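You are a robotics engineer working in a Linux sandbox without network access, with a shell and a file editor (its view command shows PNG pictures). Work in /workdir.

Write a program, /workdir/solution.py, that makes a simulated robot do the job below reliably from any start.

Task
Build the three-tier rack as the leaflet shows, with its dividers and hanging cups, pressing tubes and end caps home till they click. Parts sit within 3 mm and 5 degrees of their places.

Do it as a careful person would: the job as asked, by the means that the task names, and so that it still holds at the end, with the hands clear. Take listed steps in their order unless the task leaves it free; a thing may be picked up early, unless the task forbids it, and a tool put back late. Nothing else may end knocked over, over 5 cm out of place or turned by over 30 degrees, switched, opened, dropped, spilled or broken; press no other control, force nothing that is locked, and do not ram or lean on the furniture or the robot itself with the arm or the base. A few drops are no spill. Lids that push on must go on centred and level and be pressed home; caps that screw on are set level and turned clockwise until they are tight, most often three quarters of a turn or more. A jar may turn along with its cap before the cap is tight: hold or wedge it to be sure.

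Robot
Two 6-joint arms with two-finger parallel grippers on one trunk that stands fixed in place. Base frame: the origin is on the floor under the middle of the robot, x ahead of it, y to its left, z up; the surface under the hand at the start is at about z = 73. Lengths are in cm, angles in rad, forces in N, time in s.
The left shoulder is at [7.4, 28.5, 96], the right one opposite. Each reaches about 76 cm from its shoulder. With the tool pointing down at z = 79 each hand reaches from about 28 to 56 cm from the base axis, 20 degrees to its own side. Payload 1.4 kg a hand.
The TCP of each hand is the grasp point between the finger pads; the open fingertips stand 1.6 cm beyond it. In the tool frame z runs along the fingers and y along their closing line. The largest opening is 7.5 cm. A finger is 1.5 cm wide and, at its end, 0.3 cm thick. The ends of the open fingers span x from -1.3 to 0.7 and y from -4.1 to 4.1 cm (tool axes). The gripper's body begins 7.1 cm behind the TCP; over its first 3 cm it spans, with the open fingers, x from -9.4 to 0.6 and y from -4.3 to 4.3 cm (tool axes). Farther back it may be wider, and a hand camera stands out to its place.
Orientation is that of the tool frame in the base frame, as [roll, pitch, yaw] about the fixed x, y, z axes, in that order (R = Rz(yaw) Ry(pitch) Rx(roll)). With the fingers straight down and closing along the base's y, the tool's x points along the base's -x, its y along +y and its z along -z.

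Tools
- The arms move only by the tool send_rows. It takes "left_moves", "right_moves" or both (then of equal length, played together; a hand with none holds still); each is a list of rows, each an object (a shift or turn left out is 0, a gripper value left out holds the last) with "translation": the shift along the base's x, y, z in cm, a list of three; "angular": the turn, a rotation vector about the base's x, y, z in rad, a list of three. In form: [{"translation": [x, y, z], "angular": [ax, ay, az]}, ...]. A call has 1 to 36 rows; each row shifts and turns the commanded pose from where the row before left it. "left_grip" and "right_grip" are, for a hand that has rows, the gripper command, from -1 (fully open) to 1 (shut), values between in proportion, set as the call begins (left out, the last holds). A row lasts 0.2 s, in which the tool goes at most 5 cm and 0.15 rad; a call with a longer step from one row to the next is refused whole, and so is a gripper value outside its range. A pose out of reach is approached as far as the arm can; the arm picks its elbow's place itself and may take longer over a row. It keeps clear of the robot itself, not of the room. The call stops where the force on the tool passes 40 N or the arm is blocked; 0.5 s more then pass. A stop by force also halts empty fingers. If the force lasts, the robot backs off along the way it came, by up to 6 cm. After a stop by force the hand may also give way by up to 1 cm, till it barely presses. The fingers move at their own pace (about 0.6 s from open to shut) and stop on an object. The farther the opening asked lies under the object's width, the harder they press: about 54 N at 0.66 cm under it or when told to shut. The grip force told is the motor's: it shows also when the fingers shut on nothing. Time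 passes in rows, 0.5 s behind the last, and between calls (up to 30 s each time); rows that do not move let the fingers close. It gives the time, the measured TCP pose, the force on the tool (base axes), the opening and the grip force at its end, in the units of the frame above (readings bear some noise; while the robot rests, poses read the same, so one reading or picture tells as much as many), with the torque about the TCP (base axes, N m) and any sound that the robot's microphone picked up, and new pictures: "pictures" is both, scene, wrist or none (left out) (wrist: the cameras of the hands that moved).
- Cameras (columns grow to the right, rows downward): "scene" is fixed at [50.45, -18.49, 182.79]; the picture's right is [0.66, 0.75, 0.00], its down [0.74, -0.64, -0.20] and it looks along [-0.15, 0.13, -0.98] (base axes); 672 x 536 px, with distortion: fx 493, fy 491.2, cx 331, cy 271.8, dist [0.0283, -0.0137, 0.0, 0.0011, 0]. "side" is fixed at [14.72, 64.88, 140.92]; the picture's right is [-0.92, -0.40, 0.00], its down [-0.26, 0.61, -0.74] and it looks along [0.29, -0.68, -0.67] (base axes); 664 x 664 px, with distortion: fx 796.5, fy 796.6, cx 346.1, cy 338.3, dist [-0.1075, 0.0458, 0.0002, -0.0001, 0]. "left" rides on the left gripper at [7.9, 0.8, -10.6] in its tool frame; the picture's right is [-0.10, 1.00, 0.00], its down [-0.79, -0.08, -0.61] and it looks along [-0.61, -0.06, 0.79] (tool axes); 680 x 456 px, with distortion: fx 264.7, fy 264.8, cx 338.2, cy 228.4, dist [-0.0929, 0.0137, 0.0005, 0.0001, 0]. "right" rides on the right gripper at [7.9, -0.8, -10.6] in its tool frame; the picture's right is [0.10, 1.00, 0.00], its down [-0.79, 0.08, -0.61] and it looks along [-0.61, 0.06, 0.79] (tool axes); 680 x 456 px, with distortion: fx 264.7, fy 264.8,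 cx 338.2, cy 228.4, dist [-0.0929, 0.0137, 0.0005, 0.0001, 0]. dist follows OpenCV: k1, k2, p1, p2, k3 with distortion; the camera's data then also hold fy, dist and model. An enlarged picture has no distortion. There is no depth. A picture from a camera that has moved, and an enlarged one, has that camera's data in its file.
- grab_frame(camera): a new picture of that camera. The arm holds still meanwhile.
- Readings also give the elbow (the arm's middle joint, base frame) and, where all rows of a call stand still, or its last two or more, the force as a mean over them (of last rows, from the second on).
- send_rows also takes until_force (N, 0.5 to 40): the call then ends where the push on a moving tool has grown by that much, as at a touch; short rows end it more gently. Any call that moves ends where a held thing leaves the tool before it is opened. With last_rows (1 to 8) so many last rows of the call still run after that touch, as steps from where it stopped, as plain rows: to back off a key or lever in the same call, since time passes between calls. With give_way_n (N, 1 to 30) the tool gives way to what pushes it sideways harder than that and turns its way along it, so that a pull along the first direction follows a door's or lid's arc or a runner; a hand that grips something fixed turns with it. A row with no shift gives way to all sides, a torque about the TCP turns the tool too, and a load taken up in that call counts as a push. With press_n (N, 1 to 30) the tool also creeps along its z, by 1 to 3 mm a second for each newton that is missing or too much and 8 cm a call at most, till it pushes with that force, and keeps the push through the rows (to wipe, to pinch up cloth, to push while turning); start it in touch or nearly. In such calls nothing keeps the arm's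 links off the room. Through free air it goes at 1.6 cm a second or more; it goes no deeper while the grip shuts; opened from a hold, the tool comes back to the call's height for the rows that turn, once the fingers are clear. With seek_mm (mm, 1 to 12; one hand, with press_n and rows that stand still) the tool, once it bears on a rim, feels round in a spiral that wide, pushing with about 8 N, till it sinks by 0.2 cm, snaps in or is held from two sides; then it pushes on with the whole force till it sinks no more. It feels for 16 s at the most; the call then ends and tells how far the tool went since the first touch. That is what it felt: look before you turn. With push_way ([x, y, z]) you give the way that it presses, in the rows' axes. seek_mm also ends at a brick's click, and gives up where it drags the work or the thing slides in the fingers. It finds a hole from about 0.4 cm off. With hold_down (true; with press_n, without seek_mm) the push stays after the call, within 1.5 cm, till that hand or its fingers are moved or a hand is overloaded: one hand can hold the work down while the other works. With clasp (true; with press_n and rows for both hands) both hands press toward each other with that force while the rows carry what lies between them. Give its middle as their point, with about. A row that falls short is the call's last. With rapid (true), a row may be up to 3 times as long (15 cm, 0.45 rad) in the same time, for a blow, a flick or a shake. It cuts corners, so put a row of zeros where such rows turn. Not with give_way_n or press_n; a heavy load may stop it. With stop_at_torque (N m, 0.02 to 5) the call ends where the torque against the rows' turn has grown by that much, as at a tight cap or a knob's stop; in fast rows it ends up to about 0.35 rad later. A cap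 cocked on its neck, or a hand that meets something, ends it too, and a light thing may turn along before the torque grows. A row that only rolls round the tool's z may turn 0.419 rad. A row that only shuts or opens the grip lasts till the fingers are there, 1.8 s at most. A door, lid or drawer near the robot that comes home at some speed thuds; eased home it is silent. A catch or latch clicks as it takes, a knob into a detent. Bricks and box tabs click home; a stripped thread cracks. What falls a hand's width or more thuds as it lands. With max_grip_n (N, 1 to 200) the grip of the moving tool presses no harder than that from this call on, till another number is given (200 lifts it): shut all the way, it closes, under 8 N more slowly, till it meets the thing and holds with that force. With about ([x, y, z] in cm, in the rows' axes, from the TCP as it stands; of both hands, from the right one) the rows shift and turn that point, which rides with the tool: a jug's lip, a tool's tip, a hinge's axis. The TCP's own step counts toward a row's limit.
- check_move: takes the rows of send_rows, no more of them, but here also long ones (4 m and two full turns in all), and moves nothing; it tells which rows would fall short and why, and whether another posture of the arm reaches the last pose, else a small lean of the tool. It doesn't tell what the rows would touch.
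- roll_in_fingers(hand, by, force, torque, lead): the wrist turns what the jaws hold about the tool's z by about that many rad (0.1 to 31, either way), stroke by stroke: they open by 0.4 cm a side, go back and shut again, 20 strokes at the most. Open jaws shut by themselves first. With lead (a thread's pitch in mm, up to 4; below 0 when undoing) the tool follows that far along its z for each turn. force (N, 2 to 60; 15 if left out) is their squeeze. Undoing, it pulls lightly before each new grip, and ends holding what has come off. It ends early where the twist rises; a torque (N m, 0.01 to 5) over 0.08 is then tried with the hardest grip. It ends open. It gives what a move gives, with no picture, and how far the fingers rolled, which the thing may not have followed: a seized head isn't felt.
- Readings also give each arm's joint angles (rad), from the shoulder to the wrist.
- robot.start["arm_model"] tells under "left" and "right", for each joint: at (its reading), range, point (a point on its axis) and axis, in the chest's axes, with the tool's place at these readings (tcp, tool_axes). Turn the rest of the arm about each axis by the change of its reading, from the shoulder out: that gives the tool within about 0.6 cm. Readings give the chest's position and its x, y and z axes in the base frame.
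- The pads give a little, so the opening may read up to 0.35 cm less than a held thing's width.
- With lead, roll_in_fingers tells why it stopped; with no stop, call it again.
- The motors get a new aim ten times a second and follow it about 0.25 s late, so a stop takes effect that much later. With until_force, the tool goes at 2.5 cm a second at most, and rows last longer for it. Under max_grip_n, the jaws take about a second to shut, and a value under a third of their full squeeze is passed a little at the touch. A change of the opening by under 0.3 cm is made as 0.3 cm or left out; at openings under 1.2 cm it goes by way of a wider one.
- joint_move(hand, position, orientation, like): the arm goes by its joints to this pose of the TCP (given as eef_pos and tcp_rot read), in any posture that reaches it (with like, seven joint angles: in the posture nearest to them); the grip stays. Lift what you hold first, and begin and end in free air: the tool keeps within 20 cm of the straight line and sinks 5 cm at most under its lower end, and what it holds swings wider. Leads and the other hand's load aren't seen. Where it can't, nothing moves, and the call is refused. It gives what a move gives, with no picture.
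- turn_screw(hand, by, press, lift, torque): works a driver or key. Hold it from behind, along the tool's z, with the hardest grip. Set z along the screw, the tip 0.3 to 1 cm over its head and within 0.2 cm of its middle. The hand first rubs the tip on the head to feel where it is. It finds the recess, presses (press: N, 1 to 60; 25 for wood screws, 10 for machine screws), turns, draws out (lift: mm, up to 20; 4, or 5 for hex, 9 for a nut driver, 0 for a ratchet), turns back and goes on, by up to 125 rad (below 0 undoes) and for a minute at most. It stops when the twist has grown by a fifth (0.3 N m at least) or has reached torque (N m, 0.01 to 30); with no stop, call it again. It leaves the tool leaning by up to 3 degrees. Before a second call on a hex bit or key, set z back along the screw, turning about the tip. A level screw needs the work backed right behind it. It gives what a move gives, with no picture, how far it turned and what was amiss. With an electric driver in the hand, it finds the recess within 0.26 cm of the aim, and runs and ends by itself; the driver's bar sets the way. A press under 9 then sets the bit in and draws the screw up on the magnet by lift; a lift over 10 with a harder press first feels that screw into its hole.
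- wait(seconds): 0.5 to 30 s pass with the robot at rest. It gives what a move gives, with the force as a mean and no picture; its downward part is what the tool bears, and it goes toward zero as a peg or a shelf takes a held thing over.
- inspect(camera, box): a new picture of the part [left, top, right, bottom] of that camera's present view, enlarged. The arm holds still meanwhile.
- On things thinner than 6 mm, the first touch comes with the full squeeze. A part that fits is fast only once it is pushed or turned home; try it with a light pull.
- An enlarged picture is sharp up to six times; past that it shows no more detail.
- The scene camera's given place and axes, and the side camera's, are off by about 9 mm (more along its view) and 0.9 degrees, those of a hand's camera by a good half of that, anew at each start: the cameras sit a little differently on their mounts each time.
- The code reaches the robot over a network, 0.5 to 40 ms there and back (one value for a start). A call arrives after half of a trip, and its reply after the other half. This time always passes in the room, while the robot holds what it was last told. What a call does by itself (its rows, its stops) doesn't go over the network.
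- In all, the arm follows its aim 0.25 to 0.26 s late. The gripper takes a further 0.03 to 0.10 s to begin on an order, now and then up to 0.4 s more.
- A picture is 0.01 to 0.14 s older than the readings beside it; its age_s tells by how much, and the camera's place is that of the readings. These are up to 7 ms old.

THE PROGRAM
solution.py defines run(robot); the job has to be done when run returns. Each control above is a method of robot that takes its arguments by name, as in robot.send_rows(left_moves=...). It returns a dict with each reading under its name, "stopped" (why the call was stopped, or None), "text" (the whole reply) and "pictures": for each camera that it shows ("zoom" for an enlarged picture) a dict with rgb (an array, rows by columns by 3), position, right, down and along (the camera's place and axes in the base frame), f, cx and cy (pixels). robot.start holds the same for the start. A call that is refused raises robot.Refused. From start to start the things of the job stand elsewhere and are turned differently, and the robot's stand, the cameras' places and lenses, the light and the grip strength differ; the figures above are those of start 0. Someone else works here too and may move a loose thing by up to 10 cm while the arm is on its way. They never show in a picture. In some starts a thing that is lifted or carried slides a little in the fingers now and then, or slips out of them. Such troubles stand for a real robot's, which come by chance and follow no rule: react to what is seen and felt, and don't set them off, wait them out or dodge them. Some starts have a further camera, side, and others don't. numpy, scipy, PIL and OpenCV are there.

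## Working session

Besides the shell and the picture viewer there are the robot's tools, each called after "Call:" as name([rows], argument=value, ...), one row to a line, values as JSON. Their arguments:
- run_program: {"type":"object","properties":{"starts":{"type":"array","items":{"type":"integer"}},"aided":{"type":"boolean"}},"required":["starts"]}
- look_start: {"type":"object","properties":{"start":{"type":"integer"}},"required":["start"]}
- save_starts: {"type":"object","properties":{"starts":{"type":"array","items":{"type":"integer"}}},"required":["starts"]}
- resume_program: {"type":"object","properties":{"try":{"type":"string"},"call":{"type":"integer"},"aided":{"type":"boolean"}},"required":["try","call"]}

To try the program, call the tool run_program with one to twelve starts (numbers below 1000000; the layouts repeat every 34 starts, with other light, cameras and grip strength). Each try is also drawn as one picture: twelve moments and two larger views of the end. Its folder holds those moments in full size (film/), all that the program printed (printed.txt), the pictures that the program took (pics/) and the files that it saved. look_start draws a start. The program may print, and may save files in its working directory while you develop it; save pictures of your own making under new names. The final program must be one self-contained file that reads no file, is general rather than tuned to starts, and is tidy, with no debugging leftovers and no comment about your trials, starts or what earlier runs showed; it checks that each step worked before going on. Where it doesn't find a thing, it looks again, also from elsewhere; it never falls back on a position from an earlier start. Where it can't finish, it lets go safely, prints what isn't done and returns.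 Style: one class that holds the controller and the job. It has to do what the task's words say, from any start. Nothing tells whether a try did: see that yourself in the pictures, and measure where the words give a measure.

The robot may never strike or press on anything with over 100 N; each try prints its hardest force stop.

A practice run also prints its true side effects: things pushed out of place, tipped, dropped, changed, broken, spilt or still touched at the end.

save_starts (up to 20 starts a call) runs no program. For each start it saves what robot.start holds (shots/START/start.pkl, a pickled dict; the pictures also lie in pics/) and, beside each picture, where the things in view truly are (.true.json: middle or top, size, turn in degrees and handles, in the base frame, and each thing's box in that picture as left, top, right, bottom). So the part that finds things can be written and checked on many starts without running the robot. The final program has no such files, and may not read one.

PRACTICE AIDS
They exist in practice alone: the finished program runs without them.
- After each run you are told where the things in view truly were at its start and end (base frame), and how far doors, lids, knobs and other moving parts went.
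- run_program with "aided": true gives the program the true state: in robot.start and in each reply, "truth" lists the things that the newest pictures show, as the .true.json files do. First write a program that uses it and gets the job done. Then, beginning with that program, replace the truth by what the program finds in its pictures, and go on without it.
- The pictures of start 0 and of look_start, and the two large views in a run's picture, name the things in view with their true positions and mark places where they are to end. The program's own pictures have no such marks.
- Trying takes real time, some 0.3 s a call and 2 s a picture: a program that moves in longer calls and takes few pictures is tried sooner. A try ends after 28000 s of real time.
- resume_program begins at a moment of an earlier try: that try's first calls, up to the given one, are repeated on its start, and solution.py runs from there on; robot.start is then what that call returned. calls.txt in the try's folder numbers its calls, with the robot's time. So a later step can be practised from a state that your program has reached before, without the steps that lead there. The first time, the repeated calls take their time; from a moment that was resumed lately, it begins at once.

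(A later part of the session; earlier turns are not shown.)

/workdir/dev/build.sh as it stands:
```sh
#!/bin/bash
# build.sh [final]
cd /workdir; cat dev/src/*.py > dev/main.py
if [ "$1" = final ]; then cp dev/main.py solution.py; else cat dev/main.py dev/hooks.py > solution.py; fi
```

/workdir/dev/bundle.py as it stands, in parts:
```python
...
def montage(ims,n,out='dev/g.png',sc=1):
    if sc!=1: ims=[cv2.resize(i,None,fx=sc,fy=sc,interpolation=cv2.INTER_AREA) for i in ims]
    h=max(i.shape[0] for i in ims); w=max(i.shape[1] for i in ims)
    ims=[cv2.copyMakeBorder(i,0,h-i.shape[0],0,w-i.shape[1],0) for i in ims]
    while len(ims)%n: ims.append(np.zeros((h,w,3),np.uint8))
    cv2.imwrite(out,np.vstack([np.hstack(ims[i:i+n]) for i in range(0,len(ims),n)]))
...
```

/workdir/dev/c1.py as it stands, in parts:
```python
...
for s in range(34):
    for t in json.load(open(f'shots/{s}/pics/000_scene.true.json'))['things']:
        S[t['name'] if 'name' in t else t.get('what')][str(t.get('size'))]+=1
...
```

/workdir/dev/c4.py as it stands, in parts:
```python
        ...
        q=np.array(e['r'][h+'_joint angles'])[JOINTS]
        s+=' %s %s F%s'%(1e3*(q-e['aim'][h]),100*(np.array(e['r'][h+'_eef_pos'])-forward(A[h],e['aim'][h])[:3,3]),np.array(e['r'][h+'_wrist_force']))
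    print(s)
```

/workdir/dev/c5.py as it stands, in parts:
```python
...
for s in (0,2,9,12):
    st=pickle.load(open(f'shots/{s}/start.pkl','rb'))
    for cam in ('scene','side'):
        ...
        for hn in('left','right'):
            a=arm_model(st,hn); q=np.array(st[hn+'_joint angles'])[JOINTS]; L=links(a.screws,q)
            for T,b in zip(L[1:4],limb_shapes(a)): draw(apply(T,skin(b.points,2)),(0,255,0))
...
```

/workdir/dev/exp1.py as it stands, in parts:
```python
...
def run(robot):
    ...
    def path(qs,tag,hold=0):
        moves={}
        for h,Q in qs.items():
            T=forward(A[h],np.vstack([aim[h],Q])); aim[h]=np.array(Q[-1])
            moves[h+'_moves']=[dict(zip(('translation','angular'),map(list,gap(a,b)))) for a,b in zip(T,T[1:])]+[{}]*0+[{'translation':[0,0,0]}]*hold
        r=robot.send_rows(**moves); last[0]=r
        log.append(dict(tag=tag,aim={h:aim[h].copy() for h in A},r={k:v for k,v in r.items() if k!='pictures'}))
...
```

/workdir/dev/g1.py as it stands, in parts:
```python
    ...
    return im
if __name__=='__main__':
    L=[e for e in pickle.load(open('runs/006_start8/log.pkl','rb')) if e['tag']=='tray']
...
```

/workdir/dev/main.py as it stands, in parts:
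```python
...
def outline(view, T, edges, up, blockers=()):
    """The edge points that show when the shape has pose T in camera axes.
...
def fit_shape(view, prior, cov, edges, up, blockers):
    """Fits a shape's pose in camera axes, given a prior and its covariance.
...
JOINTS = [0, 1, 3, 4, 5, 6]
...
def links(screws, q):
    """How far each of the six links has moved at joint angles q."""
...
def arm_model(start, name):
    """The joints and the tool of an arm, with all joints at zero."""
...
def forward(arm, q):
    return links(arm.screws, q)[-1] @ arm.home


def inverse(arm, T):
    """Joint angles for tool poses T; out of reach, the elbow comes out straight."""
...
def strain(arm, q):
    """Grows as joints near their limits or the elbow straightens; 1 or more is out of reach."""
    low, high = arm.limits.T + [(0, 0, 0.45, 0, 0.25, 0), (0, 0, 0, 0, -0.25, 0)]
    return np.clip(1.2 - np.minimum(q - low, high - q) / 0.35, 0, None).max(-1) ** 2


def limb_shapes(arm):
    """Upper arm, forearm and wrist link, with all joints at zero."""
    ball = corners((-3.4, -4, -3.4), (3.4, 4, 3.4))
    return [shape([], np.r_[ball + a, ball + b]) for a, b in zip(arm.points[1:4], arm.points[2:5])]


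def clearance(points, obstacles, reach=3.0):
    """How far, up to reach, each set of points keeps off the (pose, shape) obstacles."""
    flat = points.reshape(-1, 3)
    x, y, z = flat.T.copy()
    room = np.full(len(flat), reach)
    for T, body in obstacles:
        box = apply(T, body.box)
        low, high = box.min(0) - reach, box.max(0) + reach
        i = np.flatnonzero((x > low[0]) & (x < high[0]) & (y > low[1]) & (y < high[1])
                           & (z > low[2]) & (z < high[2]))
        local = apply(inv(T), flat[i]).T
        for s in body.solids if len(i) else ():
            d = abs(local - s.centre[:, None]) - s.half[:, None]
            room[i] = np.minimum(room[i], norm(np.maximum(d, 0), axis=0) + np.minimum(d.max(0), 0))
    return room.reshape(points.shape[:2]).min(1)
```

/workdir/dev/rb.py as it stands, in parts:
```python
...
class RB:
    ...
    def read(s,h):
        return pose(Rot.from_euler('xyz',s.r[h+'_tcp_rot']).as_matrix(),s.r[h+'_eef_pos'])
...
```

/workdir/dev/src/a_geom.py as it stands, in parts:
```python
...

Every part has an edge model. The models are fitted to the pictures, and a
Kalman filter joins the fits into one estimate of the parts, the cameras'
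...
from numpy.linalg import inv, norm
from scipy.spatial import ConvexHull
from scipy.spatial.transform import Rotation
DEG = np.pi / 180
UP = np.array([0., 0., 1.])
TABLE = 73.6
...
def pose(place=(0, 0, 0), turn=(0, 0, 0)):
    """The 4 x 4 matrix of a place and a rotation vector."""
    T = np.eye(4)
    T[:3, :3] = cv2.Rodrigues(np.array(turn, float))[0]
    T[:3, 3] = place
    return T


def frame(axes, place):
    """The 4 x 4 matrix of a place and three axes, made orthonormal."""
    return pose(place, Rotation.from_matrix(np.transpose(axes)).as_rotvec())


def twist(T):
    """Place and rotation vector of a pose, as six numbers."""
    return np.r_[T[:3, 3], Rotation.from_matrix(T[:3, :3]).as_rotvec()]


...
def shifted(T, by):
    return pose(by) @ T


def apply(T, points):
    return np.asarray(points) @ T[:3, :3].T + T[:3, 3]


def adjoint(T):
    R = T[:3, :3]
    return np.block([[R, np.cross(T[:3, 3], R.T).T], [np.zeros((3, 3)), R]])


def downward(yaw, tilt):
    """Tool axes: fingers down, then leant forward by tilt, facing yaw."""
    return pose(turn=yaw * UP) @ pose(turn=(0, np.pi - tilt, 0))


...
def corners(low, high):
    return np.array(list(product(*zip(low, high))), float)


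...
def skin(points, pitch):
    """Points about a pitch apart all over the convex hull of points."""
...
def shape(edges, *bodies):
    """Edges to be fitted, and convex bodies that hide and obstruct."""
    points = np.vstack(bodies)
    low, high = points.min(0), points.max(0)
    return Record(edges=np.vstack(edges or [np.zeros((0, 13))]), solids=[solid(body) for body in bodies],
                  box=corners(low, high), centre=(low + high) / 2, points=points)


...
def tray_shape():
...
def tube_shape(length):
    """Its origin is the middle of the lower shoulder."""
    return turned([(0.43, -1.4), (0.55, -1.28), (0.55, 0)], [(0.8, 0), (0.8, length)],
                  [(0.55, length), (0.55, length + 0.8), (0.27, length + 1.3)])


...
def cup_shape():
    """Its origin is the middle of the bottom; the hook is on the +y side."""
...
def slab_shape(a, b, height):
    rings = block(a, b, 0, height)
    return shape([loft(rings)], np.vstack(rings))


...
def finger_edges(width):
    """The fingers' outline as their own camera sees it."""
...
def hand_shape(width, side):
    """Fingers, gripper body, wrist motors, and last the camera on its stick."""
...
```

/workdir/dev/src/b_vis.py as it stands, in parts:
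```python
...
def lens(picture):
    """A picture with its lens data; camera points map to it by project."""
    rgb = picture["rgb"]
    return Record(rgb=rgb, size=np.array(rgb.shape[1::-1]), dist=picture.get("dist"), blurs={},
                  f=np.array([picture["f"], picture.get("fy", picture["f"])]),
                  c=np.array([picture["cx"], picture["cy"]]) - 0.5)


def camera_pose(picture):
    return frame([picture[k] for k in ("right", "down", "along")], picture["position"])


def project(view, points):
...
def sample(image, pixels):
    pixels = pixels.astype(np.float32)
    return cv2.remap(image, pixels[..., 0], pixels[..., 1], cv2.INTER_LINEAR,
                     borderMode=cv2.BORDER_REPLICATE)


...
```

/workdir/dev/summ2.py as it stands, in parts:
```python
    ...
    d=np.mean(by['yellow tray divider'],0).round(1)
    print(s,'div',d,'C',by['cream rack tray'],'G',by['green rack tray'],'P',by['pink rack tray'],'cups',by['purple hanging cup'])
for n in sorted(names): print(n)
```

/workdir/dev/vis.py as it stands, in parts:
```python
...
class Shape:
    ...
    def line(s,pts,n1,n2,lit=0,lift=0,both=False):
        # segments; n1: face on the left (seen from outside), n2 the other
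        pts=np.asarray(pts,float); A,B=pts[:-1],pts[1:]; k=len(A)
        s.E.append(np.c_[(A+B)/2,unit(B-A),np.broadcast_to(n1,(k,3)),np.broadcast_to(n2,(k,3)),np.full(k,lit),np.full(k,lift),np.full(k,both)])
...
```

View /workdir/dev/g.png

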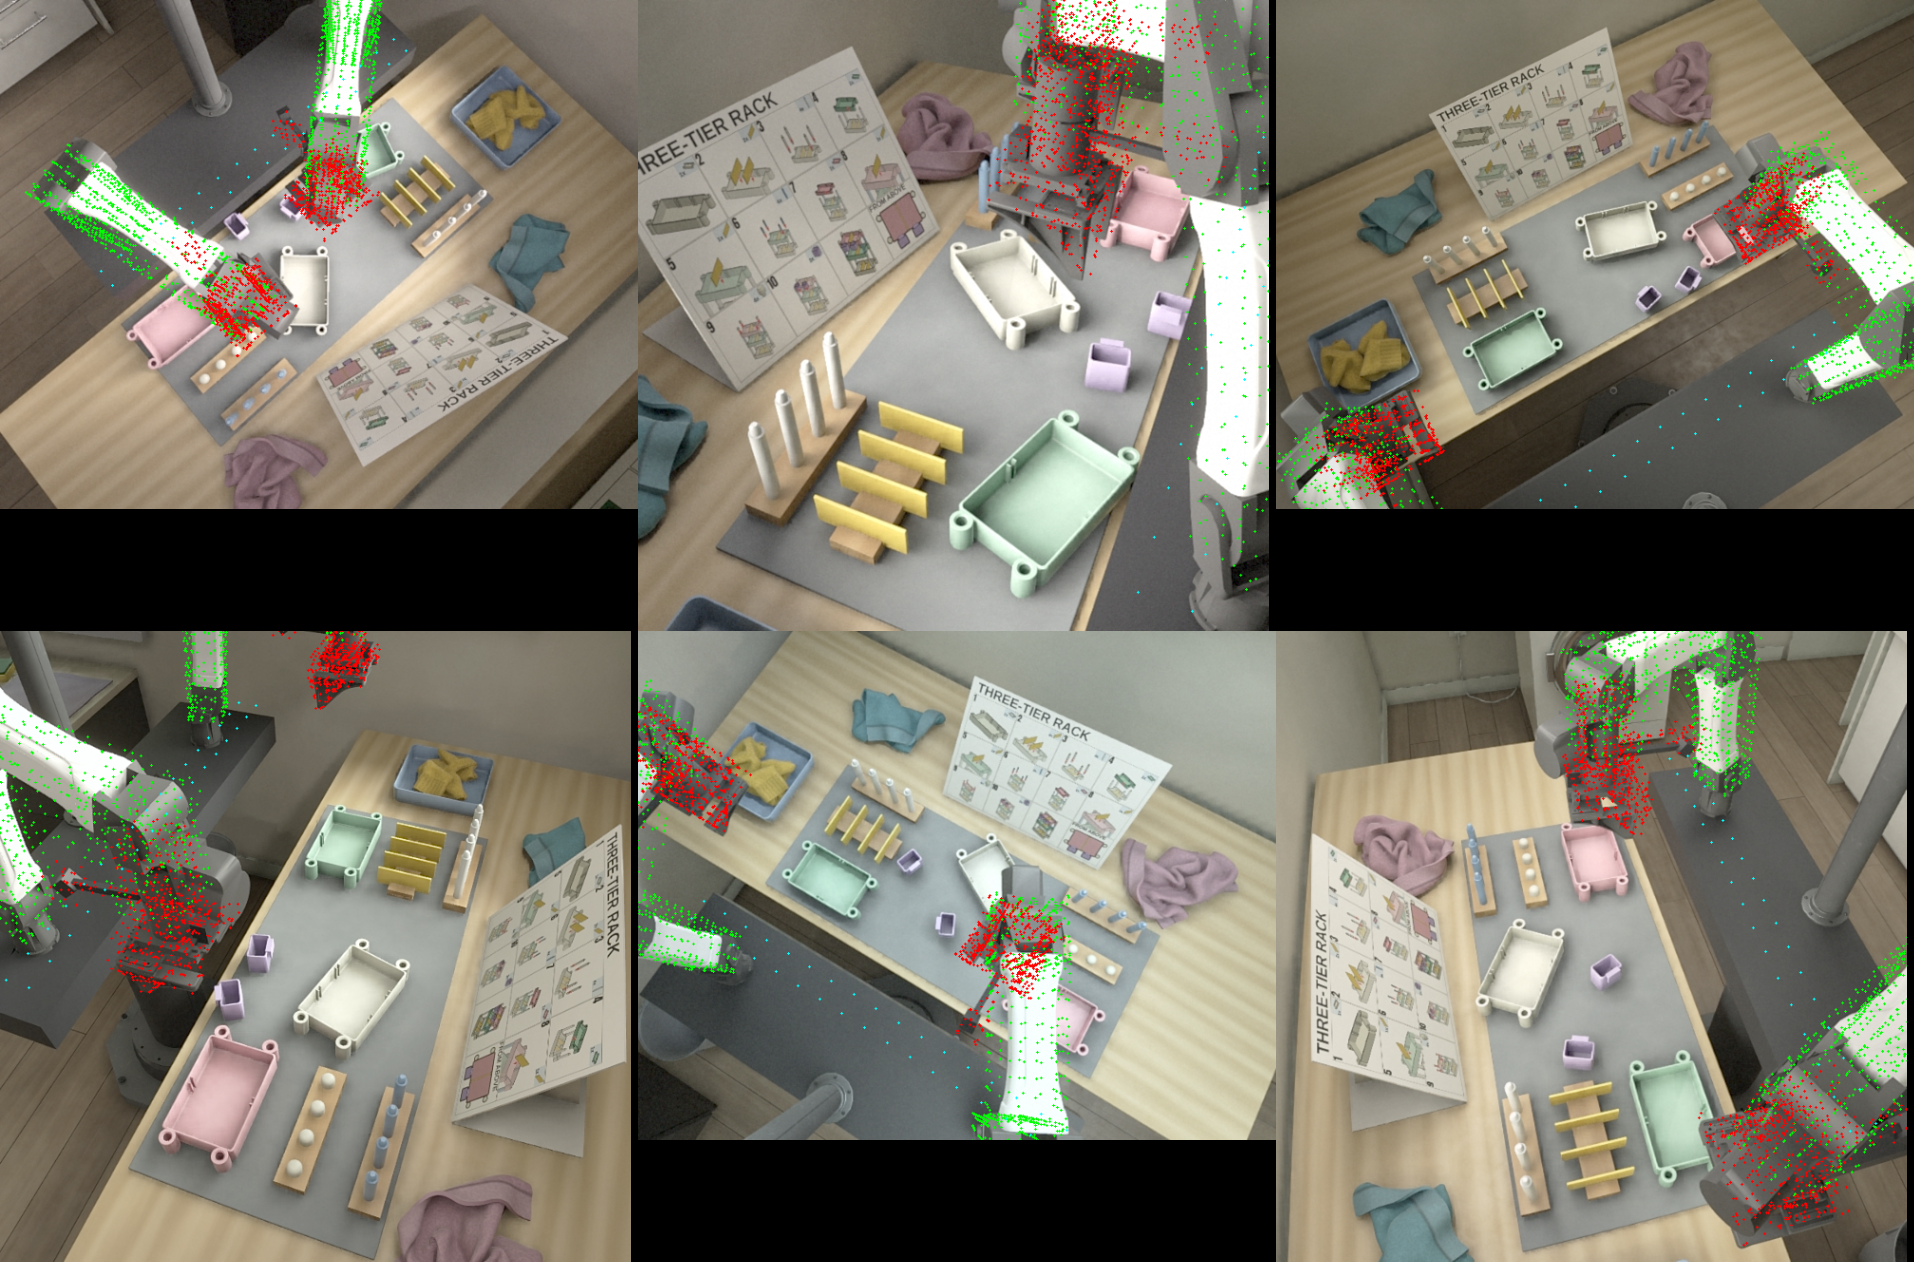

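```bash
cd /workdir; cat > dev/c6.py <<'E'
from bundle import *
import json
from scipy.optimize import least_squares
D={9:((638,631),[(975,677),(1171,765),(945,797),(1103,868)],[(1276,631),[(1312,833),(1312,1060),(1410,890),(1466,1101)]]),
   2:((1276,0),[(1430,113),(1607,28),(1485,218),(1632,147)],None),0:((0,0),[(567,336),(363,465),(474,284),(316,378)],None)}
for s,(o,px,_) in D.items():
    st=pickle.load(open(f'shots/{s}/start.pkl','rb')); p=st['pictures']['scene']; v=lens(p); C=inv(camera_pose(p)); px=(np.array(px)-o)/.95
    def pts(x):
        T=pose((x[0],x[1],73.5),(0,0,x[2])); return apply(T,[(x[4],x[3],x[5]),(x[4],-x[3],x[5]),(0,x[3],0),(0,-x[3],0)])
    r=least_squares(lambda x:(project(v,apply(C,pts(x)))-px).ravel(),[65,0,0,20,10,20])
    th=json.load(open(f'shots/{s}/pics/000_scene.true.json'))['things']
    print(s,r.x,abs(r.fun).max(),np.mean([t['centre'] for t in th if 'white' in t['name']],0))
ims=[]
for s in range(34):
    st=pickle.load(open(f'shots/{s}/start.pkl','rb')); p=st['pictures']['scene']; v=lens(p); C=inv(camera_pose(p))
    th=json.load(open(f'shots/{s}/pics/000_scene.true.json'))['things']; c=np.mean([t['centre'] for t in th if 'white' in t['name']],0)
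    X,Y=np.meshgrid(np.arange(25,-45,-.4),np.arange(42,-88,-.4),indexing='ij')
    im=sample(p['rgb'],project(v,apply(C,np.stack([X+c[0],Y+c[1],0*X+73.6],-1))))[...,::-1].copy()
    for y in (14,-75): cv2.line(im,(int((42-y)/.4),0),(int((42-y)/.4),200),(0,0,255))
    cv2.line(im,(0,int((25-4)/.4)),(400,int((25-4)/.4)),(0,0,255)); cv2.putText(im,str(s),(3,14),0,.5,(0,255,255)); ims.append(im)
montage(ims,6)
E
python dev/c6.py
```

```text
9 [65.017 -5.328  0.08  20.747 15.098 25.018] 2.6238055227377757 [56.2 27.3 80.2]
2 [ 74.94  -10.626   0.003  21.003  14.495  26.312] 2.1644362280783014 [66.  18.  80.2]
0 [58.907 -0.631 -0.185 21.396 15.126 23.899] 0.5975300111155661 [51.  23.  80.2]
```

View /workdir/dev/g.png

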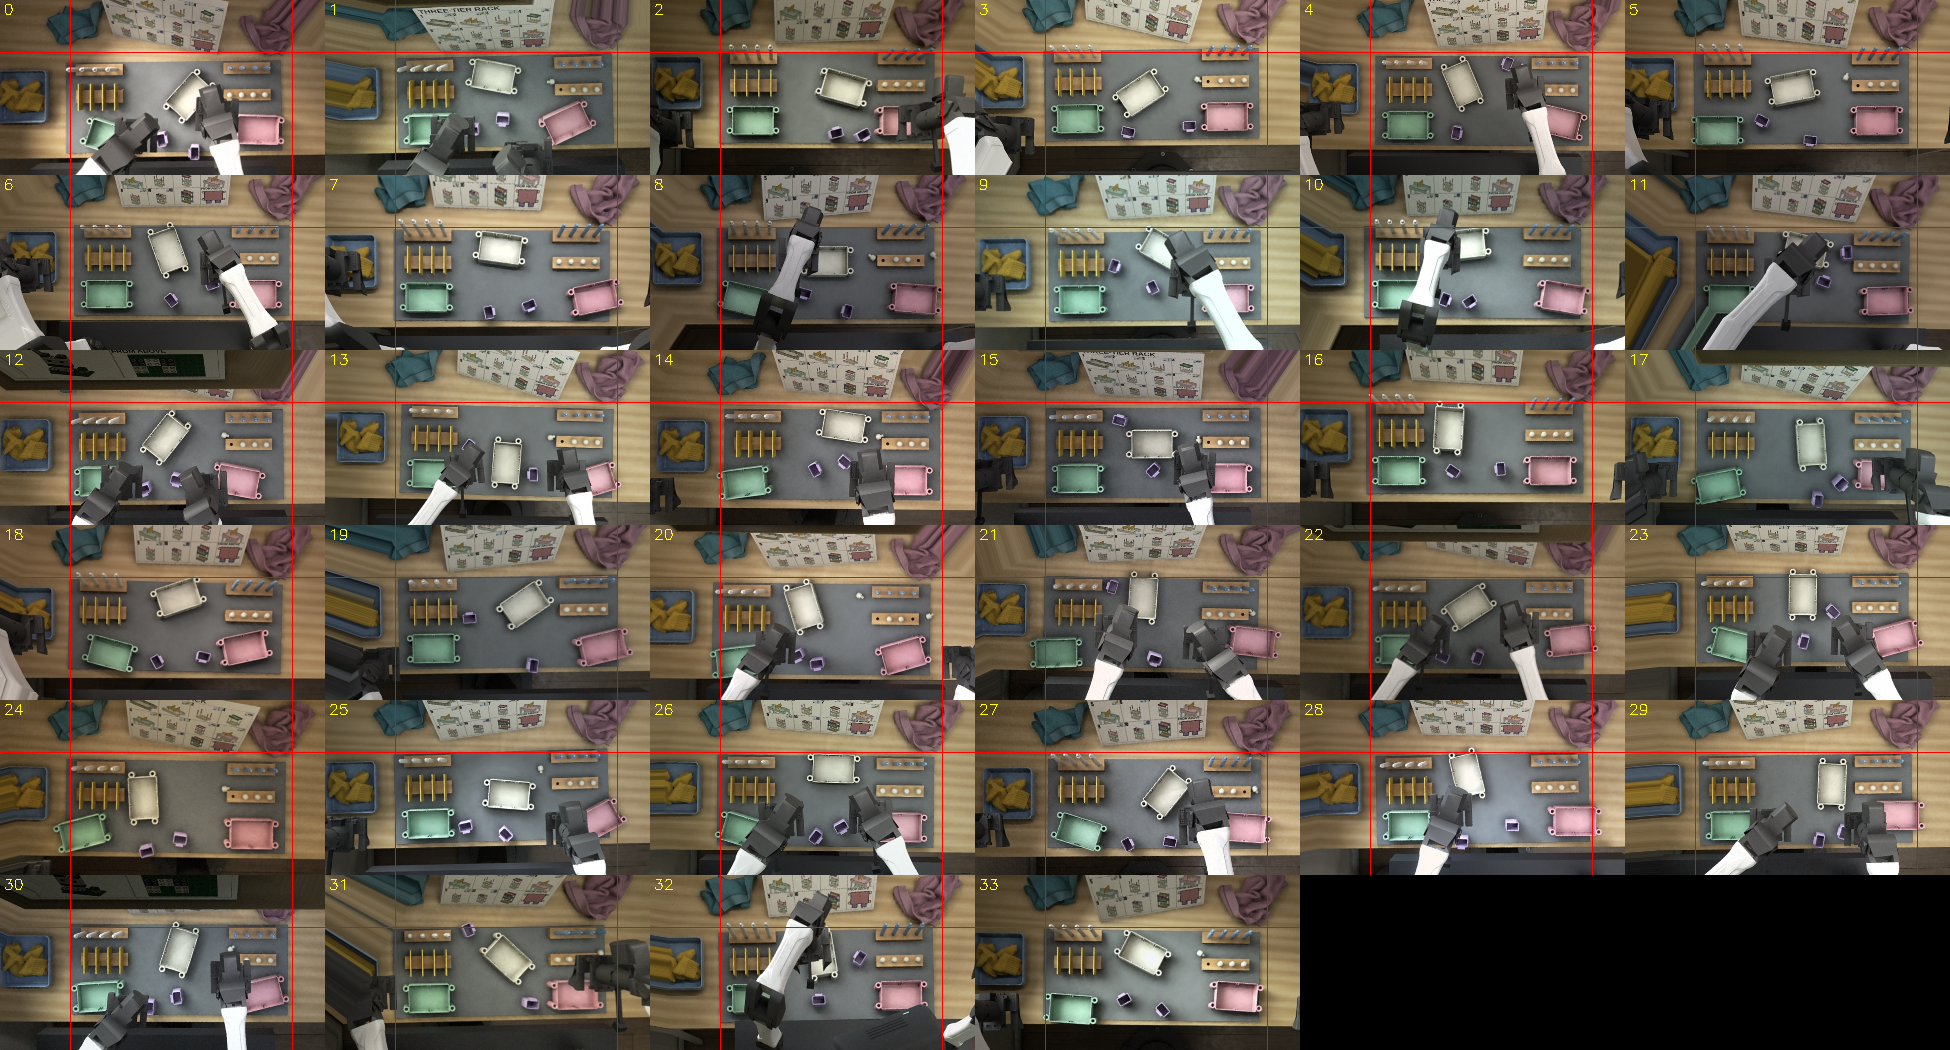

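```bash
cd /workdir
python - <<'E'
s=open('/workdir/dev/src/c_arm.py').read()
old=s[s.index('def limb_shapes'):s.index('def clearance')]
new='''def limb_shapes(arm):
    """Upper arm, forearm and wrist link, with all joints at zero."""
    ball = corners((-3.4, -4, -3.4), (3.4, 4, 3.4))
    shoulder, elbow, pitch, wrist = arm.points[1:5, None] + ball
    bodies = (shoulder, elbow), (elbow, pitch), (pitch, wrist - (5.5, 0, 0), wrist)
    return [shape([], np.vstack(body)) for body in bodies]


'''
s=s.replace(old,new)
open('/workdir/dev/src/c_arm.py','w').write(s)
s=open('/workdir/dev/src/a_geom.py').read()
s=s.replace("from scipy.spatial import ConvexHull","from scipy.sparse.csgraph import dijkstra\nfrom scipy.spatial import ConvexHull")
s=s.replace('''    return np.asarray(points) @ T[:3, :3].T + T[:3, 3]
''','''    return np.asarray(points) @ T[:3, :3].T + T[:3, 3]


def carried(poses, points):
    """The points as each of many poses places them."""
    return points @ poses[:, :3, :3].transpose(0, 2, 1) + poses[:, None, :3, 3]
''')
open('/workdir/dev/src/a_geom.py','w').write(s)
E
cat > dev/src/e_core.py <<'E'


# ---------------------------------------------------------------- the controller and the job

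REACH = np.array([45, 45, 35, 25, 20, 14])
STILL = {"translation": [0, 0, 0]}


class RackBuilder:
    """Trouble in a step is raised as RuntimeError; the step is then tried anew."""

    def __init__(self, robot):
        self.robot, self.reading = robot, robot.start
        self.rng = np.random.default_rng(0)
        self.nodes, self.cov = [], np.zeros((0, 0))
        self.parts, self.fences = [], [(np.eye(4), shape([], corners((-15, -44, 76), (15, 44, 90))))]
        self.table = self.node(pose(TABLE * UP), (0, 0, 0.2, 0, 0, 0))
        self.arms = [self.new_arm(name) for name in ("left", "right")]
        scene = robot.start["pictures"]["scene"]
        self.scene = self.node(camera_pose(scene), (0.6, 0.6, 1.2, 0.012, 0.012, 0.012),
                               name="scene", view=lens(scene))

    def new_arm(self, name):
        arm = self.node(np.eye(4), np.zeros(6), **vars(arm_model(self.robot.start, name)))
        arm.q = arm.aim = self.joints(arm)
        arm.bias, arm.bias_slot = np.zeros(6), self.grow((0.015, 0.015, 0.015, 0.03, 0.05, 0.05))
        picture = self.robot.start["pictures"][name]
        arm.mount = inv(forward(arm, arm.q)) @ camera_pose(picture)
        arm.eye = self.node(arm.mount, (0.3, 0.3, 0.6, 0.006, 0.006, 0.006), arm, name=name, view=lens(picture))
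        arm.width, arm.load = self.reading[name + "_width"], None
        arm.limbs = limb_shapes(arm)
        arm.skins = [skin(limb.points, 4) for limb in arm.limbs]
        return arm

    def other(self, arm):
        return self.arms[arm is self.arms[0]]

    # ------------------------------------------------------------ the estimate

    def grow(self, spread):
        """Adds six states to the filter."""
        n = len(self.cov)
        self.cov = np.pad(self.cov, (0, 6))
        self.cov[n:, n:] = np.diag(np.square(spread))
        return slice(n, n + 6)

    def node(self, local, spread, parent=None, **fields):
        """An uncertain pose, local to a parent; its states are a twist in its own axes."""
        self.nodes.append(Record(local=local, parent=parent, slot=self.grow(spread), bias=None, **fields))
        return self.nodes[-1]

    def where(self, node):
        if node is None:
            return np.eye(4)
        base = self.where(node.parent) if node.bias is None else forward(node, node.q + node.bias)
        return base @ node.local

    def rates(self, node):
        """A node's twist in the base frame per unit of each state."""
        if node is None:
            return np.zeros((6, len(self.cov)))
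        J = self.rates(node.parent)
        J[:, node.slot] = adjoint(self.where(node))
        if node.bias is not None:
            S = [T @ S @ inv(T) for T, S in zip(links(node.screws, node.q + node.bias), node.screws)]
            J[:, node.bias_slot] = np.array(S)[:, (0, 1, 2, 2, 0, 1), (3, 3, 3, 1, 2, 0)].T
        return J

    def relative(self, node, other):
        """A node's pose in another's axes, and its twist there per unit of each state."""
        T = self.where(node)
        return inv(self.where(other)) @ T, adjoint(inv(T)) @ (self.rates(node) - self.rates(other))

    def update(self, H, info, pull, floor):
        """Takes in what is known of the twist H @ states, and trusts it no finer than floor."""
        gain = self.cov @ H.T @ inv(np.eye(6) + info @ (H @ self.cov @ H.T + floor))
        step = gain @ pull
        self.cov -= gain @ info @ H @ self.cov
        self.cov = (self.cov + self.cov.T) / 2
        for node in self.nodes:
            node.local = node.local @ pose(*step[node.slot].reshape(2, 3))
        for arm in self.arms:
            arm.bias = arm.bias + step[arm.bias_slot]

    def loosen(self, node, spread, axes=None, keep=1.0):
        """Adds doubt along the base's axes about the node's middle, or along the given frame."""
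        T = self.where(node)
        if axes is None:
            axes = pose(apply(T, node.shape.centre))
        A = adjoint(inv(T) @ axes) * spread
        self.cov[node.slot] *= keep
        self.cov[:, node.slot] *= keep
        self.cov[node.slot, node.slot] += A @ A.T

    def attach(self, node, parent):
        """From now on the node rides with this parent."""
        node.local, H = self.relative(node, parent)
        node.parent = parent
        F = np.eye(len(self.cov))
        F[node.slot] = H
        self.cov = F @ self.cov @ F.T

    def put(self, node, parent, local, spread):
        """Forgets the node's past and starts from a new pose."""
        node.parent, node.local = parent, local
        self.loosen(node, spread, keep=0)

    def follow(self, arm, q):
        """Takes new joint readings; the farther the arm has gone, the less its last small error holds."""
        way = norm(REACH * (q - arm.q))
        if way > 0.01:
            keep = 0.97 * np.exp(-way / 40)
            arm.q, arm.local = q, pose(*keep * twist(arm.local).reshape(2, 3))
            spread = np.sqrt(1 - keep ** 2) * np.repeat((0.15, 0.005), 3)
            self.loosen(arm, spread, self.where(arm), keep)

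    # ------------------------------------------------------------ looking

    def robot_shapes(self, arm, q=None):
        """The (pose, shape) pairs of an arm, with its hand last."""
        q = arm.q + arm.bias if q is None else q
        hand = forward(arm, q) @ arm.local, hand_shape(arm.width, arm.side)
        return list(zip(links(arm.screws, q)[1:4], arm.limbs)) + [hand]

    def blockers(self, eye, but=None):
        """What may hide things from a camera, as (pose in its axes, solids)."""
        things = [(self.where(part), part.shape.solids) for part in self.parts if part is not but]
        for arm in self.arms:
            shapes = [(T, body.solids) for T, body in self.robot_shapes(arm)]
            things += [(shapes[-1][0], shapes[-1][1][:-2])] if arm.eye is eye else shapes
        back = inv(self.where(eye))
        return [(back @ T, solids) for T, solids in things]

    def picture(self, eye, points=None):
        """A new picture, enlarged to show the points; None if they are out of view."""
        if points is None:
            reply = self.robot.grab_frame(camera=eye.name)
        else:
            X, size = apply(inv(self.where(eye)), points), eye.view.size
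            u = project(eye.view, X[X[:, 2] > 2]).clip(0, size)
            if len(u) == 0 or np.ptp(u, axis=0).min() < 2:
                return None
            half = size / 2 * np.clip((np.ptp(u, axis=0) / size).max(), 1 / 6, 1)
            middle = np.clip((u.min(0) + u.max(0)) / 2, half, size - half)
            reply = self.robot.inspect(camera=eye.name, box=np.r_[middle - half, middle + half].astype(int).tolist())
        picture, = reply["pictures"].values()
        if eye.parent is not None:
            self.follow(eye.parent, inverse(eye.parent, camera_pose(picture) @ inv(eye.parent.mount)))
        return Record(eye=eye, **vars(lens(picture)))

    def fit(self, view, part):
        """Fits a part to a picture, without changing the estimate."""
        prior, H = self.relative(part, view.eye)
        floor = np.diag(np.repeat((0.012, 0.0012), 3) ** 2)
        others = self.blockers(view.eye, part)
        fit = fit_shape(view, prior, H @ self.cov @ H.T + floor, part.shape.edges, self.where(part)[2, :3],
                        lambda T: [(T, part.shape.solids)] + others)
        return fit and Record(H=H, floor=floor, **vars(fit))

    def refine(self, view, part):
        """Updates the estimate if the part shows about where it should, and tells whether it did."""
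        fit = self.fit(view, part)
        if fit is None or fit.quality < 0.6 or fit.surprise > 7:
            return False
        self.update(fit.H, fit.info, fit.pull, fit.floor)
        return True

    def look(self, eye, *parts, margin=1.5):
        """One picture of the parts; tells of each whether it showed."""
        points = np.vstack([apply(self.where(part), part.shape.box) for part in parts])
        view = self.picture(eye, (points[:, None] + corners([-margin] * 3, [margin] * 3)).reshape(-1, 3))
        return [view is not None and self.refine(view, part) for part in parts]

    def see_fingers(self, arm, view):
        """Finds how a hand's camera sits from the fingers' outline."""
        prior, H = self.relative(arm, arm.eye)
        floor = np.diag(np.repeat((0.05, 0.01), 3) ** 2)
        fit = fit_shape(view, prior, H @ self.cov @ H.T, finger_edges(arm.width), np.zeros(3), lambda T: [])
        if fit is None or fit.quality < 0.7:
            return False
        self.update(H, fit.info, fit.pull, floor)
        return True

    # ------------------------------------------------------------ planning

    def obstacles(self, arm, but=(), other=True):
        """What an arm has to keep off, as (pose, shape) pairs."""
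        things = [(self.where(part), part.shape) for part in self.parts
                  if part.parent is not arm and not any(part is b for b in but)
                  and (other or part.parent is not self.other(arm))]
        things.append((self.where(self.table), slab_shape(200, 200, -20)))
        return things + self.fences + (self.robot_shapes(self.other(arm)) if other else [])

    def hand_skin(self, arm, width=None):
        """Points on the hand and on its load, in tool axes."""
        solids = hand_shape(arm.width if width is None else width, arm.side).solids
        points = [skin(s.points, pitch) for s, pitch in zip(solids, (2, 1.5, 0.8) * 2 + (2.5, 3, 2, 2))]
        if arm.load is not None and width is None:
            points.append(apply(arm.load.local, arm.load.skin))
        return np.vstack(points)

    def room(self, arm, q, hand, obstacles):
        """The clearance of an arm at each of the true joint angles q."""
        moved = links(arm.screws, q)
        upper = arm.skins[0][arm.skins[0][:, 2] > arm.points[1, 2] + 8]
        points = [carried(T, p) for T, p in zip(moved[1:4], [upper] + arm.skins[1:])]
        return clearance(np.concatenate(points + [carried(moved[5] @ arm.home, hand)], 1), obstacles)

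    def route(self, arm, goal):
        """Joint angles between which straight moves lead clear of everything to the goal."""
        hand, obstacles = self.hand_skin(arm), self.obstacles(arm)
        ends = np.array([arm.q + arm.bias, goal])
        T = forward(arm, ends)
        near = [shifted(E, way * d) for E in T for d in (2, 5, 9, 14)
                for way in (UP, -E[:3, 2], UP - E[:3, 2], (-1, 0, 0.3) * np.ones(3))]
        spots = np.r_[ends, inverse(arm, np.array(near))]
        for count in (20, 80, 250):
            mix = ends[0] + self.rng.uniform(0, 1, (count, 1)) * (goal - ends[0])
            high = forward(arm, mix + self.rng.normal(size=mix.shape) * (0.1 + count / 400))
            high[:, :3, 3] += self.rng.uniform((-8, 0, 0), (0, 0, 14), (count, 3))
            spots = np.r_[spots, inverse(arm, high)]
            room = self.room(arm, spots, hand, obstacles)
            keep = (np.arange(len(spots)) < 2) | ((strain(arm, spots) < 1) & (room > 1.2))
            spots, room = spots[keep], room[keep]
            way = norm(REACH * (spots[:, None] - spots), axis=-1)
            cost, free = way + 10 + 4 * (6 - room[:, None] - room), np.zeros(way.shape, bool)
            for _ in range(100 + count):
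                before = dijkstra(cost, indices=1, return_predecessors=True)[1]
                path = [0]
                while path[-1] > 1 or len(path) == 1:
                    path.append(before[path[-1]])
                if path[-1] < 0:
                    break
                for a, b in zip(path, path[1:]):
                    if not free[a, b]:
                        t = np.linspace(0, 1, int(way[a, b] / 2.5) + 3)[1:-1]
                        need = np.minimum(room[a] + 0.1 * t * way[a, b], room[b] + 0.1 * (1 - t) * way[a, b])
                        q = spots[a] + t[:, None] * (spots[b] - spots[a])
                        free[a, b] = (self.room(arm, q, hand, obstacles) > np.minimum(need - 0.4, 2.3)).all()
                    if not free[a, b]:
                        cost[a, b] = cost[b, a] = np.inf
                        break
                else:
                    return spots[path[1:]]
        raise RuntimeError(f"the {arm.name} arm finds no free way")

    # ------------------------------------------------------------ moving

    def joints(self, arm):
        return np.array(self.reading[arm.name + "_joint angles"])[JOINTS]

    def take_reading(self, reading):
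        self.reading = reading
        for arm in self.arms:
            arm.width = reading[arm.name + "_width"]
            if abs(self.joints(arm) - arm.q).max() > 0.004:
                self.follow(arm, self.joints(arm))

    def send(self, arm, aims, rest=0, **options):
        """Commands a run of joint angles as rows; tells whether it ran through."""
        T = forward(arm, np.vstack([arm.aim, aims]))
        rows = [{"translation": shift.tolist(), "angular": turn.tolist()}
                for shift, turn in map(gap, T, T[1:])] + [STILL] * rest
        for k in range(0, len(rows), 36):
            self.take_reading(self.robot.send_rows(**{arm.name + "_moves": rows[k:k + 36]}, **options))
            self.follow(arm, self.joints(arm))
            if self.reading["stopped"]:
                arm.aim = arm.q
                return False
        arm.aim = np.array(aims[-1])
        return True

    def legs(self, arm, path, speed):
        """Rows of joint angles through the path, easing in and out of each leg."""
        aims = []
        for a, b in zip([arm.aim, *path], path):
            T = forward(arm, np.linspace(a, b, 21))
            steps = norm(list(map(gap, T, T[1:])), axis=-1).max(0) * 20
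            count = int(max(steps / (4.5, 0.135)) * np.pi / 2 / speed) + 2
            aims.append(a + (1 - np.cos(np.linspace(0, np.pi, count + 1)[1:, None])) / 2 * (b - a))
        return np.vstack(aims)

    def aim_for(self, arm, T):
        """The joint readings at which the tool truly has pose T."""
        return inverse(arm, T @ inv(arm.local)) - arm.bias

    def travel(self, arm, q):
        """Goes round everything to the true joint angles q."""
        if not self.send(arm, self.legs(arm, self.route(arm, q) - arm.bias, 1), rest=1):
            raise RuntimeError(f"the {arm.name} arm was stopped: {self.reading['stopped']}")

    def grip(self, arm, width, **options):
        self.send(arm, [arm.aim], **{arm.name + "_grip": 1 - width / 3.75}, **options)
E
cat > dev/devlib.py <<'E'
"""dev helpers used by hooks"""
import pickle,json,time,os,sys
import numpy as np
np.set_printoptions(precision=3,suppress=True,linewidth=190)
class Logged:
    """robot proxy: counts calls and keeps light copies of the replies"""
    def __init__(s,robot,keep=False):
        s.robot=robot; s.start=robot.start; s.Refused=robot.Refused; s.n=0; s.log=[]; s.keep=keep; s.tag=''; s.last=robot.start
    def __getattr__(s,name):
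        def call(**kw):
            r=getattr(s.robot,name)(**kw); s.n+=1
            if 'time_s' in r: s.last=r
            if s.keep: s.log.append(dict(n=s.n,name=name,tag=s.tag,kw=kw,r=r,last={k:v for k,v in s.last.items() if k!='pictures'}))
            return r
        return call
E
cat > dev/exp2.py <<'E'


import sys; sys.path.insert(0,'/workdir/dev')
from devlib import *
def truth_parts(B,things):
    out={}
    for t in things:
        n=t['name']; c=np.array(t['centre']); R=pose(turn=np.radians(t['yaw'])*UP)
        sh=tray_shape() if 'rack tray' in n else slab_shape(.2,5.15,4) if 'divider' in n else cup_shape() if 'cup' in n else tube_shape(10 if 'white' in n else 7.5)
        T=pose(c)@R@pose(-sh.centre)
        p=B.node(np.eye(4),np.zeros(6),name=n,shape=sh); B.put(p,B.table,inv(B.where(B.table))@T,(.1,.1,.02,.002,.002,.02)); B.parts.append(p); out.setdefault(n.split()[0]+n.split()[-1],[]).append(p)
    return out
def run(robot):
    R=Logged(robot,True); B=RackBuilder(R); st=robot.start
    import glob; s=int(os.getcwd().split('start')[-1])%34
    P=truth_parts(B,json.load(open(f'/workdir/shots/{s}/pics/000_scene.true.json'))['things'])
    w=np.mean([B.where(p)[:3,3] for p in P['longtube']],0); x0,y0=w[0]-10.5,w[1]-28
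    B.fences+=[(pose((w[0]+4.5,y0,TABLE),(0,30*DEG,0)),shape([],corners((0,-70,0),(20,70,31)))),(pose((w[0],w[1]+19,TABLE)),shape([],corners((-30,0,0),(20,40,10)))),
               (pose((w[0],y0-30,TABLE)),slab_shape(2,9,11)),(pose((x0,y0-30,TABLE)),slab_shape(2,12,4))]
    park=lambda a:inverse(a,shifted(downward(1.15*a.side,.35),(20,60*a.side,102)))
    for a in B.arms:
        R.tag='fingers'; print(B.see_fingers(a,B.picture(a.eye)),twist(inv(a.mount)@a.eye.local))
    for a in B.arms[::-1]: B.travel(a,park(a))
    R.tag='scene'; B.picture(B.scene)
    for dy in (-30,0,30): B.picture(B.scene,corners((x0-22,y0+dy-17,74),(x0+15,y0+dy+17,78)))
    rng=np.random.default_rng(s)
    def view(a,X,dist,el,n=300):
        for k in range(n):
            yaw=rng.uniform(-2.2,2.2); e=rng.uniform(*el)*DEG; d=rng.uniform(*dist)
            T=downward(yaw+rng.normal()*.2,np.pi/2-e-(38-rng.uniform(8,22))*DEG)@pose(turn=(rng.normal()*.15,0,0))
            C=X+d*np.array([-np.cos(yaw)*np.cos(e),-np.sin(yaw)*np.cos(e),np.sin(e)]); T[:3,3]=C-T[:3,:3]@a.mount[:3,3]
            q=inverse(a,T)
            if strain(a,q)<.8 and B.room(a,q[None],B.hand_skin(a),B.obstacles(a))[0]>2.9:
                try: B.travel(a,q)
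                except RuntimeError as e: print(e); continue
                B.take_reading(R.wait(seconds=.5)); return True
    cream=P['creamtray'][0]
    for a in B.arms:
        own=P['greentray' if a.side>0 else 'pinktray'][0]
        for k in range(16):
            p=(cream,own)[k%2]
            if view(a,apply(B.where(p),p.shape.centre),(20,34),(30,75)):
                R.tag='cal '+p.name; ok=B.look(a.eye,p,margin=3 if k<2 else 1.5); print(a.name,k,ok,a.bias/DEG,twist(a.local))
                if k%4==0:
                    R.tag='fingerzoom'; B.picture(a.eye,apply(B.where(a),corners((0,-6,-4),(1,6,3))))
                if k in (6,7,10,11):
                    R.tag='ribs '+p.name; B.picture(a.eye,apply(B.where(p),corners((-4,-5.5,0),(4,5.5,3.6))))
        T=lambda p:apply(B.where(p),p.shape.centre)
        targets=[('cup',T(p),3.5) for p in P['purplecup'] for k in range(2)]
        if a.side>0: targets+=[('white',w+(0,0,4.5),11)]*2+[('divs',np.array([x0,w[1],76]),10)]*3
        else: targets+=[('blue',np.array([w[0],y0-30,79]),10)]*2+[('caps',np.array([x0,y0-30,75]),12)]*3
        for name,X,r in targets:
            if view(a,X,(17,24),(20,65)):
                R.tag='full'; v=B.picture(a.eye); [B.refine(v,p) for p in (cream,own)]
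                R.tag=name; B.picture(a.eye,X+r*np.r_[np.eye(3),-np.eye(3)]*(1 if r<4 else (.5,1,.6))); R.log[-1]['C']=B.where(a.eye)
                if name in('caps','white','blue','divs'):
                    for dy in((-9,-2.3,9) if name=='caps' else (-2.3,)):
                        R.tag=name+'z'; B.picture(a.eye,X+(0,dy,5*(r==11)+3.5*(name=='blue'))+(6 if name=='divs' else 2.5)*np.r_[np.eye(3),-np.eye(3)]); R.log[-1]['C']=B.where(a.eye)
        B.travel(a,park(a))
    pickle.dump(dict(start=st,log=R.log,parts=[(p.name,B.where(p)) for p in B.parts],arms=[(a.bias,a.mount,a.eye.local) for a in B.arms]),open('log.pkl','wb'))
E
dev/build.sh; cat dev/main.py dev/exp2.py > solution.py
cat > dev/fake.py <<'E'
"""kinematic fake robot for dry runs: python dev/fake.py START"""
import sys,pickle,os,time; sys.path.insert(0,'/workdir'); import solution as S, numpy as np
from scipy.spatial.transform import Rotation
class Fake:
    class Refused(Exception): pass
    def __init__(s,n):
        s.start=pickle.load(open(f'/workdir/shots/{n}/start.pkl','rb')); s.A={h:S.arm_model(s.start,h) for h in('left','right')}
        s.T={h:S.forward(a,np.array(s.start[h+'_joint angles'])[S.JOINTS]) for h,a in s.A.items()}; s.w=dict(left=7.5,right=7.5); s.t=0
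        s.M={h:np.linalg.inv(s.T[h])@S.camera_pose(s.start['pictures'][h]) for h in s.A}
    def rep(s):
        r=dict(s.start,stopped=None,pictures={},time_s=s.t,text='')
        for h,a in s.A.items(): r[h+'_joint angles']=np.insert(S.inverse(a,s.T[h]),2,0); r[h+'_width']=s.w[h]; r[h+'_eef_pos']=s.T[h][:3,3]
        return r
    def send_rows(s,**kw):
        for h in s.A:
            rows=kw.get(h+'_moves',[]); assert len(rows)<=36; s.t+=.2*len(rows)+.25
            for r in rows:
                d=np.array(r['translation']); w=np.array(r.get('angular',[0,0,0]),float); assert np.linalg.norm(d)<=5 and np.linalg.norm(w)<=.15,(d,w)
                s.T[h][:3,3]+=d; s.T[h][:3,:3]=Rotation.from_rotvec(w).as_matrix()@s.T[h][:3,:3]
            if h+'_grip' in kw: s.w[h]=3.75*(1-kw[h+'_grip'])
        return s.rep()
    def wait(s,seconds): s.t+=seconds; return s.rep()
    def grab_frame(s,camera,box=None):
        p=dict(s.start['pictures'][camera]); s.t+=1
        if camera in s.A:
            C=s.T[camera]@s.M[camera]; p.update(position=C[:3,3],right=C[:3,0],down=C[:3,1],along=C[:3,2])
        return dict(stopped=None,text='',pictures={camera:p})
    inspect=grab_frame
if __name__=='__main__':
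    n=int(sys.argv[1]); os.makedirs(f'/tmp/fake_start{n}',exist_ok=True); os.chdir(f'/tmp/fake_start{n}'); t=time.time(); F=Fake(n); S.run(F); print('cpu',time.time()-t,'sim',F.t)
E
python dev/fake.py 8 | tail -20
```

```text
left 13 [False] [0. 0. 0. 0. 0. 0.] [0. 0. 0. 0. 0. 0.]
left 14 [False] [0. 0. 0. 0. 0. 0.] [0. 0. 0. 0. 0. 0.]
left 15 [False] [0. 0. 0. 0. 0. 0.] [0. 0. 0. 0. 0. 0.]
right 0 [False] [0. 0. 0. 0. 0. 0.] [0. 0. 0. 0. 0. 0.]
right 1 [False] [0. 0. 0. 0. 0. 0.] [0. 0. 0. 0. 0. 0.]
right 2 [False] [0. 0. 0. 0. 0. 0.] [0. 0. 0. 0. 0. 0.]
right 3 [False] [0. 0. 0. 0. 0. 0.] [0. 0. 0. 0. 0. 0.]
right 4 [False] [0. 0. 0. 0. 0. 0.] [0. 0. 0. 0. 0. 0.]
right 5 [False] [0. 0. 0. 0. 0. 0.] [0. 0. 0. 0. 0. 0.]
right 6 [False] [0. 0. 0. 0. 0. 0.] [0. 0. 0. 0. 0. 0.]
right 7 [False] [0. 0. 0. 0. 0. 0.] [0. 0. 0. 0. 0. 0.]
right 8 [False] [0. 0. 0. 0. 0. 0.] [0. 0. 0. 0. 0. 0.]
right 9 [False] [0. 0. 0. 0. 0. 0.] [0. 0. 0. 0. 0. 0.]
right 10 [False] [0. 0. 0. 0. 0. 0.] [0. 0. 0. 0. 0. 0.]
right 11 [False] [0. 0. 0. 0. 0. 0.] [0. 0. 0. 0. 0. 0.]
right 12 [False] [0. 0. 0. 0. 0. 0.] [0. 0. 0. 0. 0. 0.]
right 13 [False] [0. 0. 0. 0. 0. 0.] [0. 0. 0. 0. 0. 0.]
right 14 [False] [0. 0. 0. 0. 0. 0.] [0. 0. 0. 0. 0. 0.]
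right 15 [False] [0. 0. 0. 0. 0. 0.] [0. 0. 0. 0. 0. 0.]
cpu 6.720570802688599 sim 383.4
```

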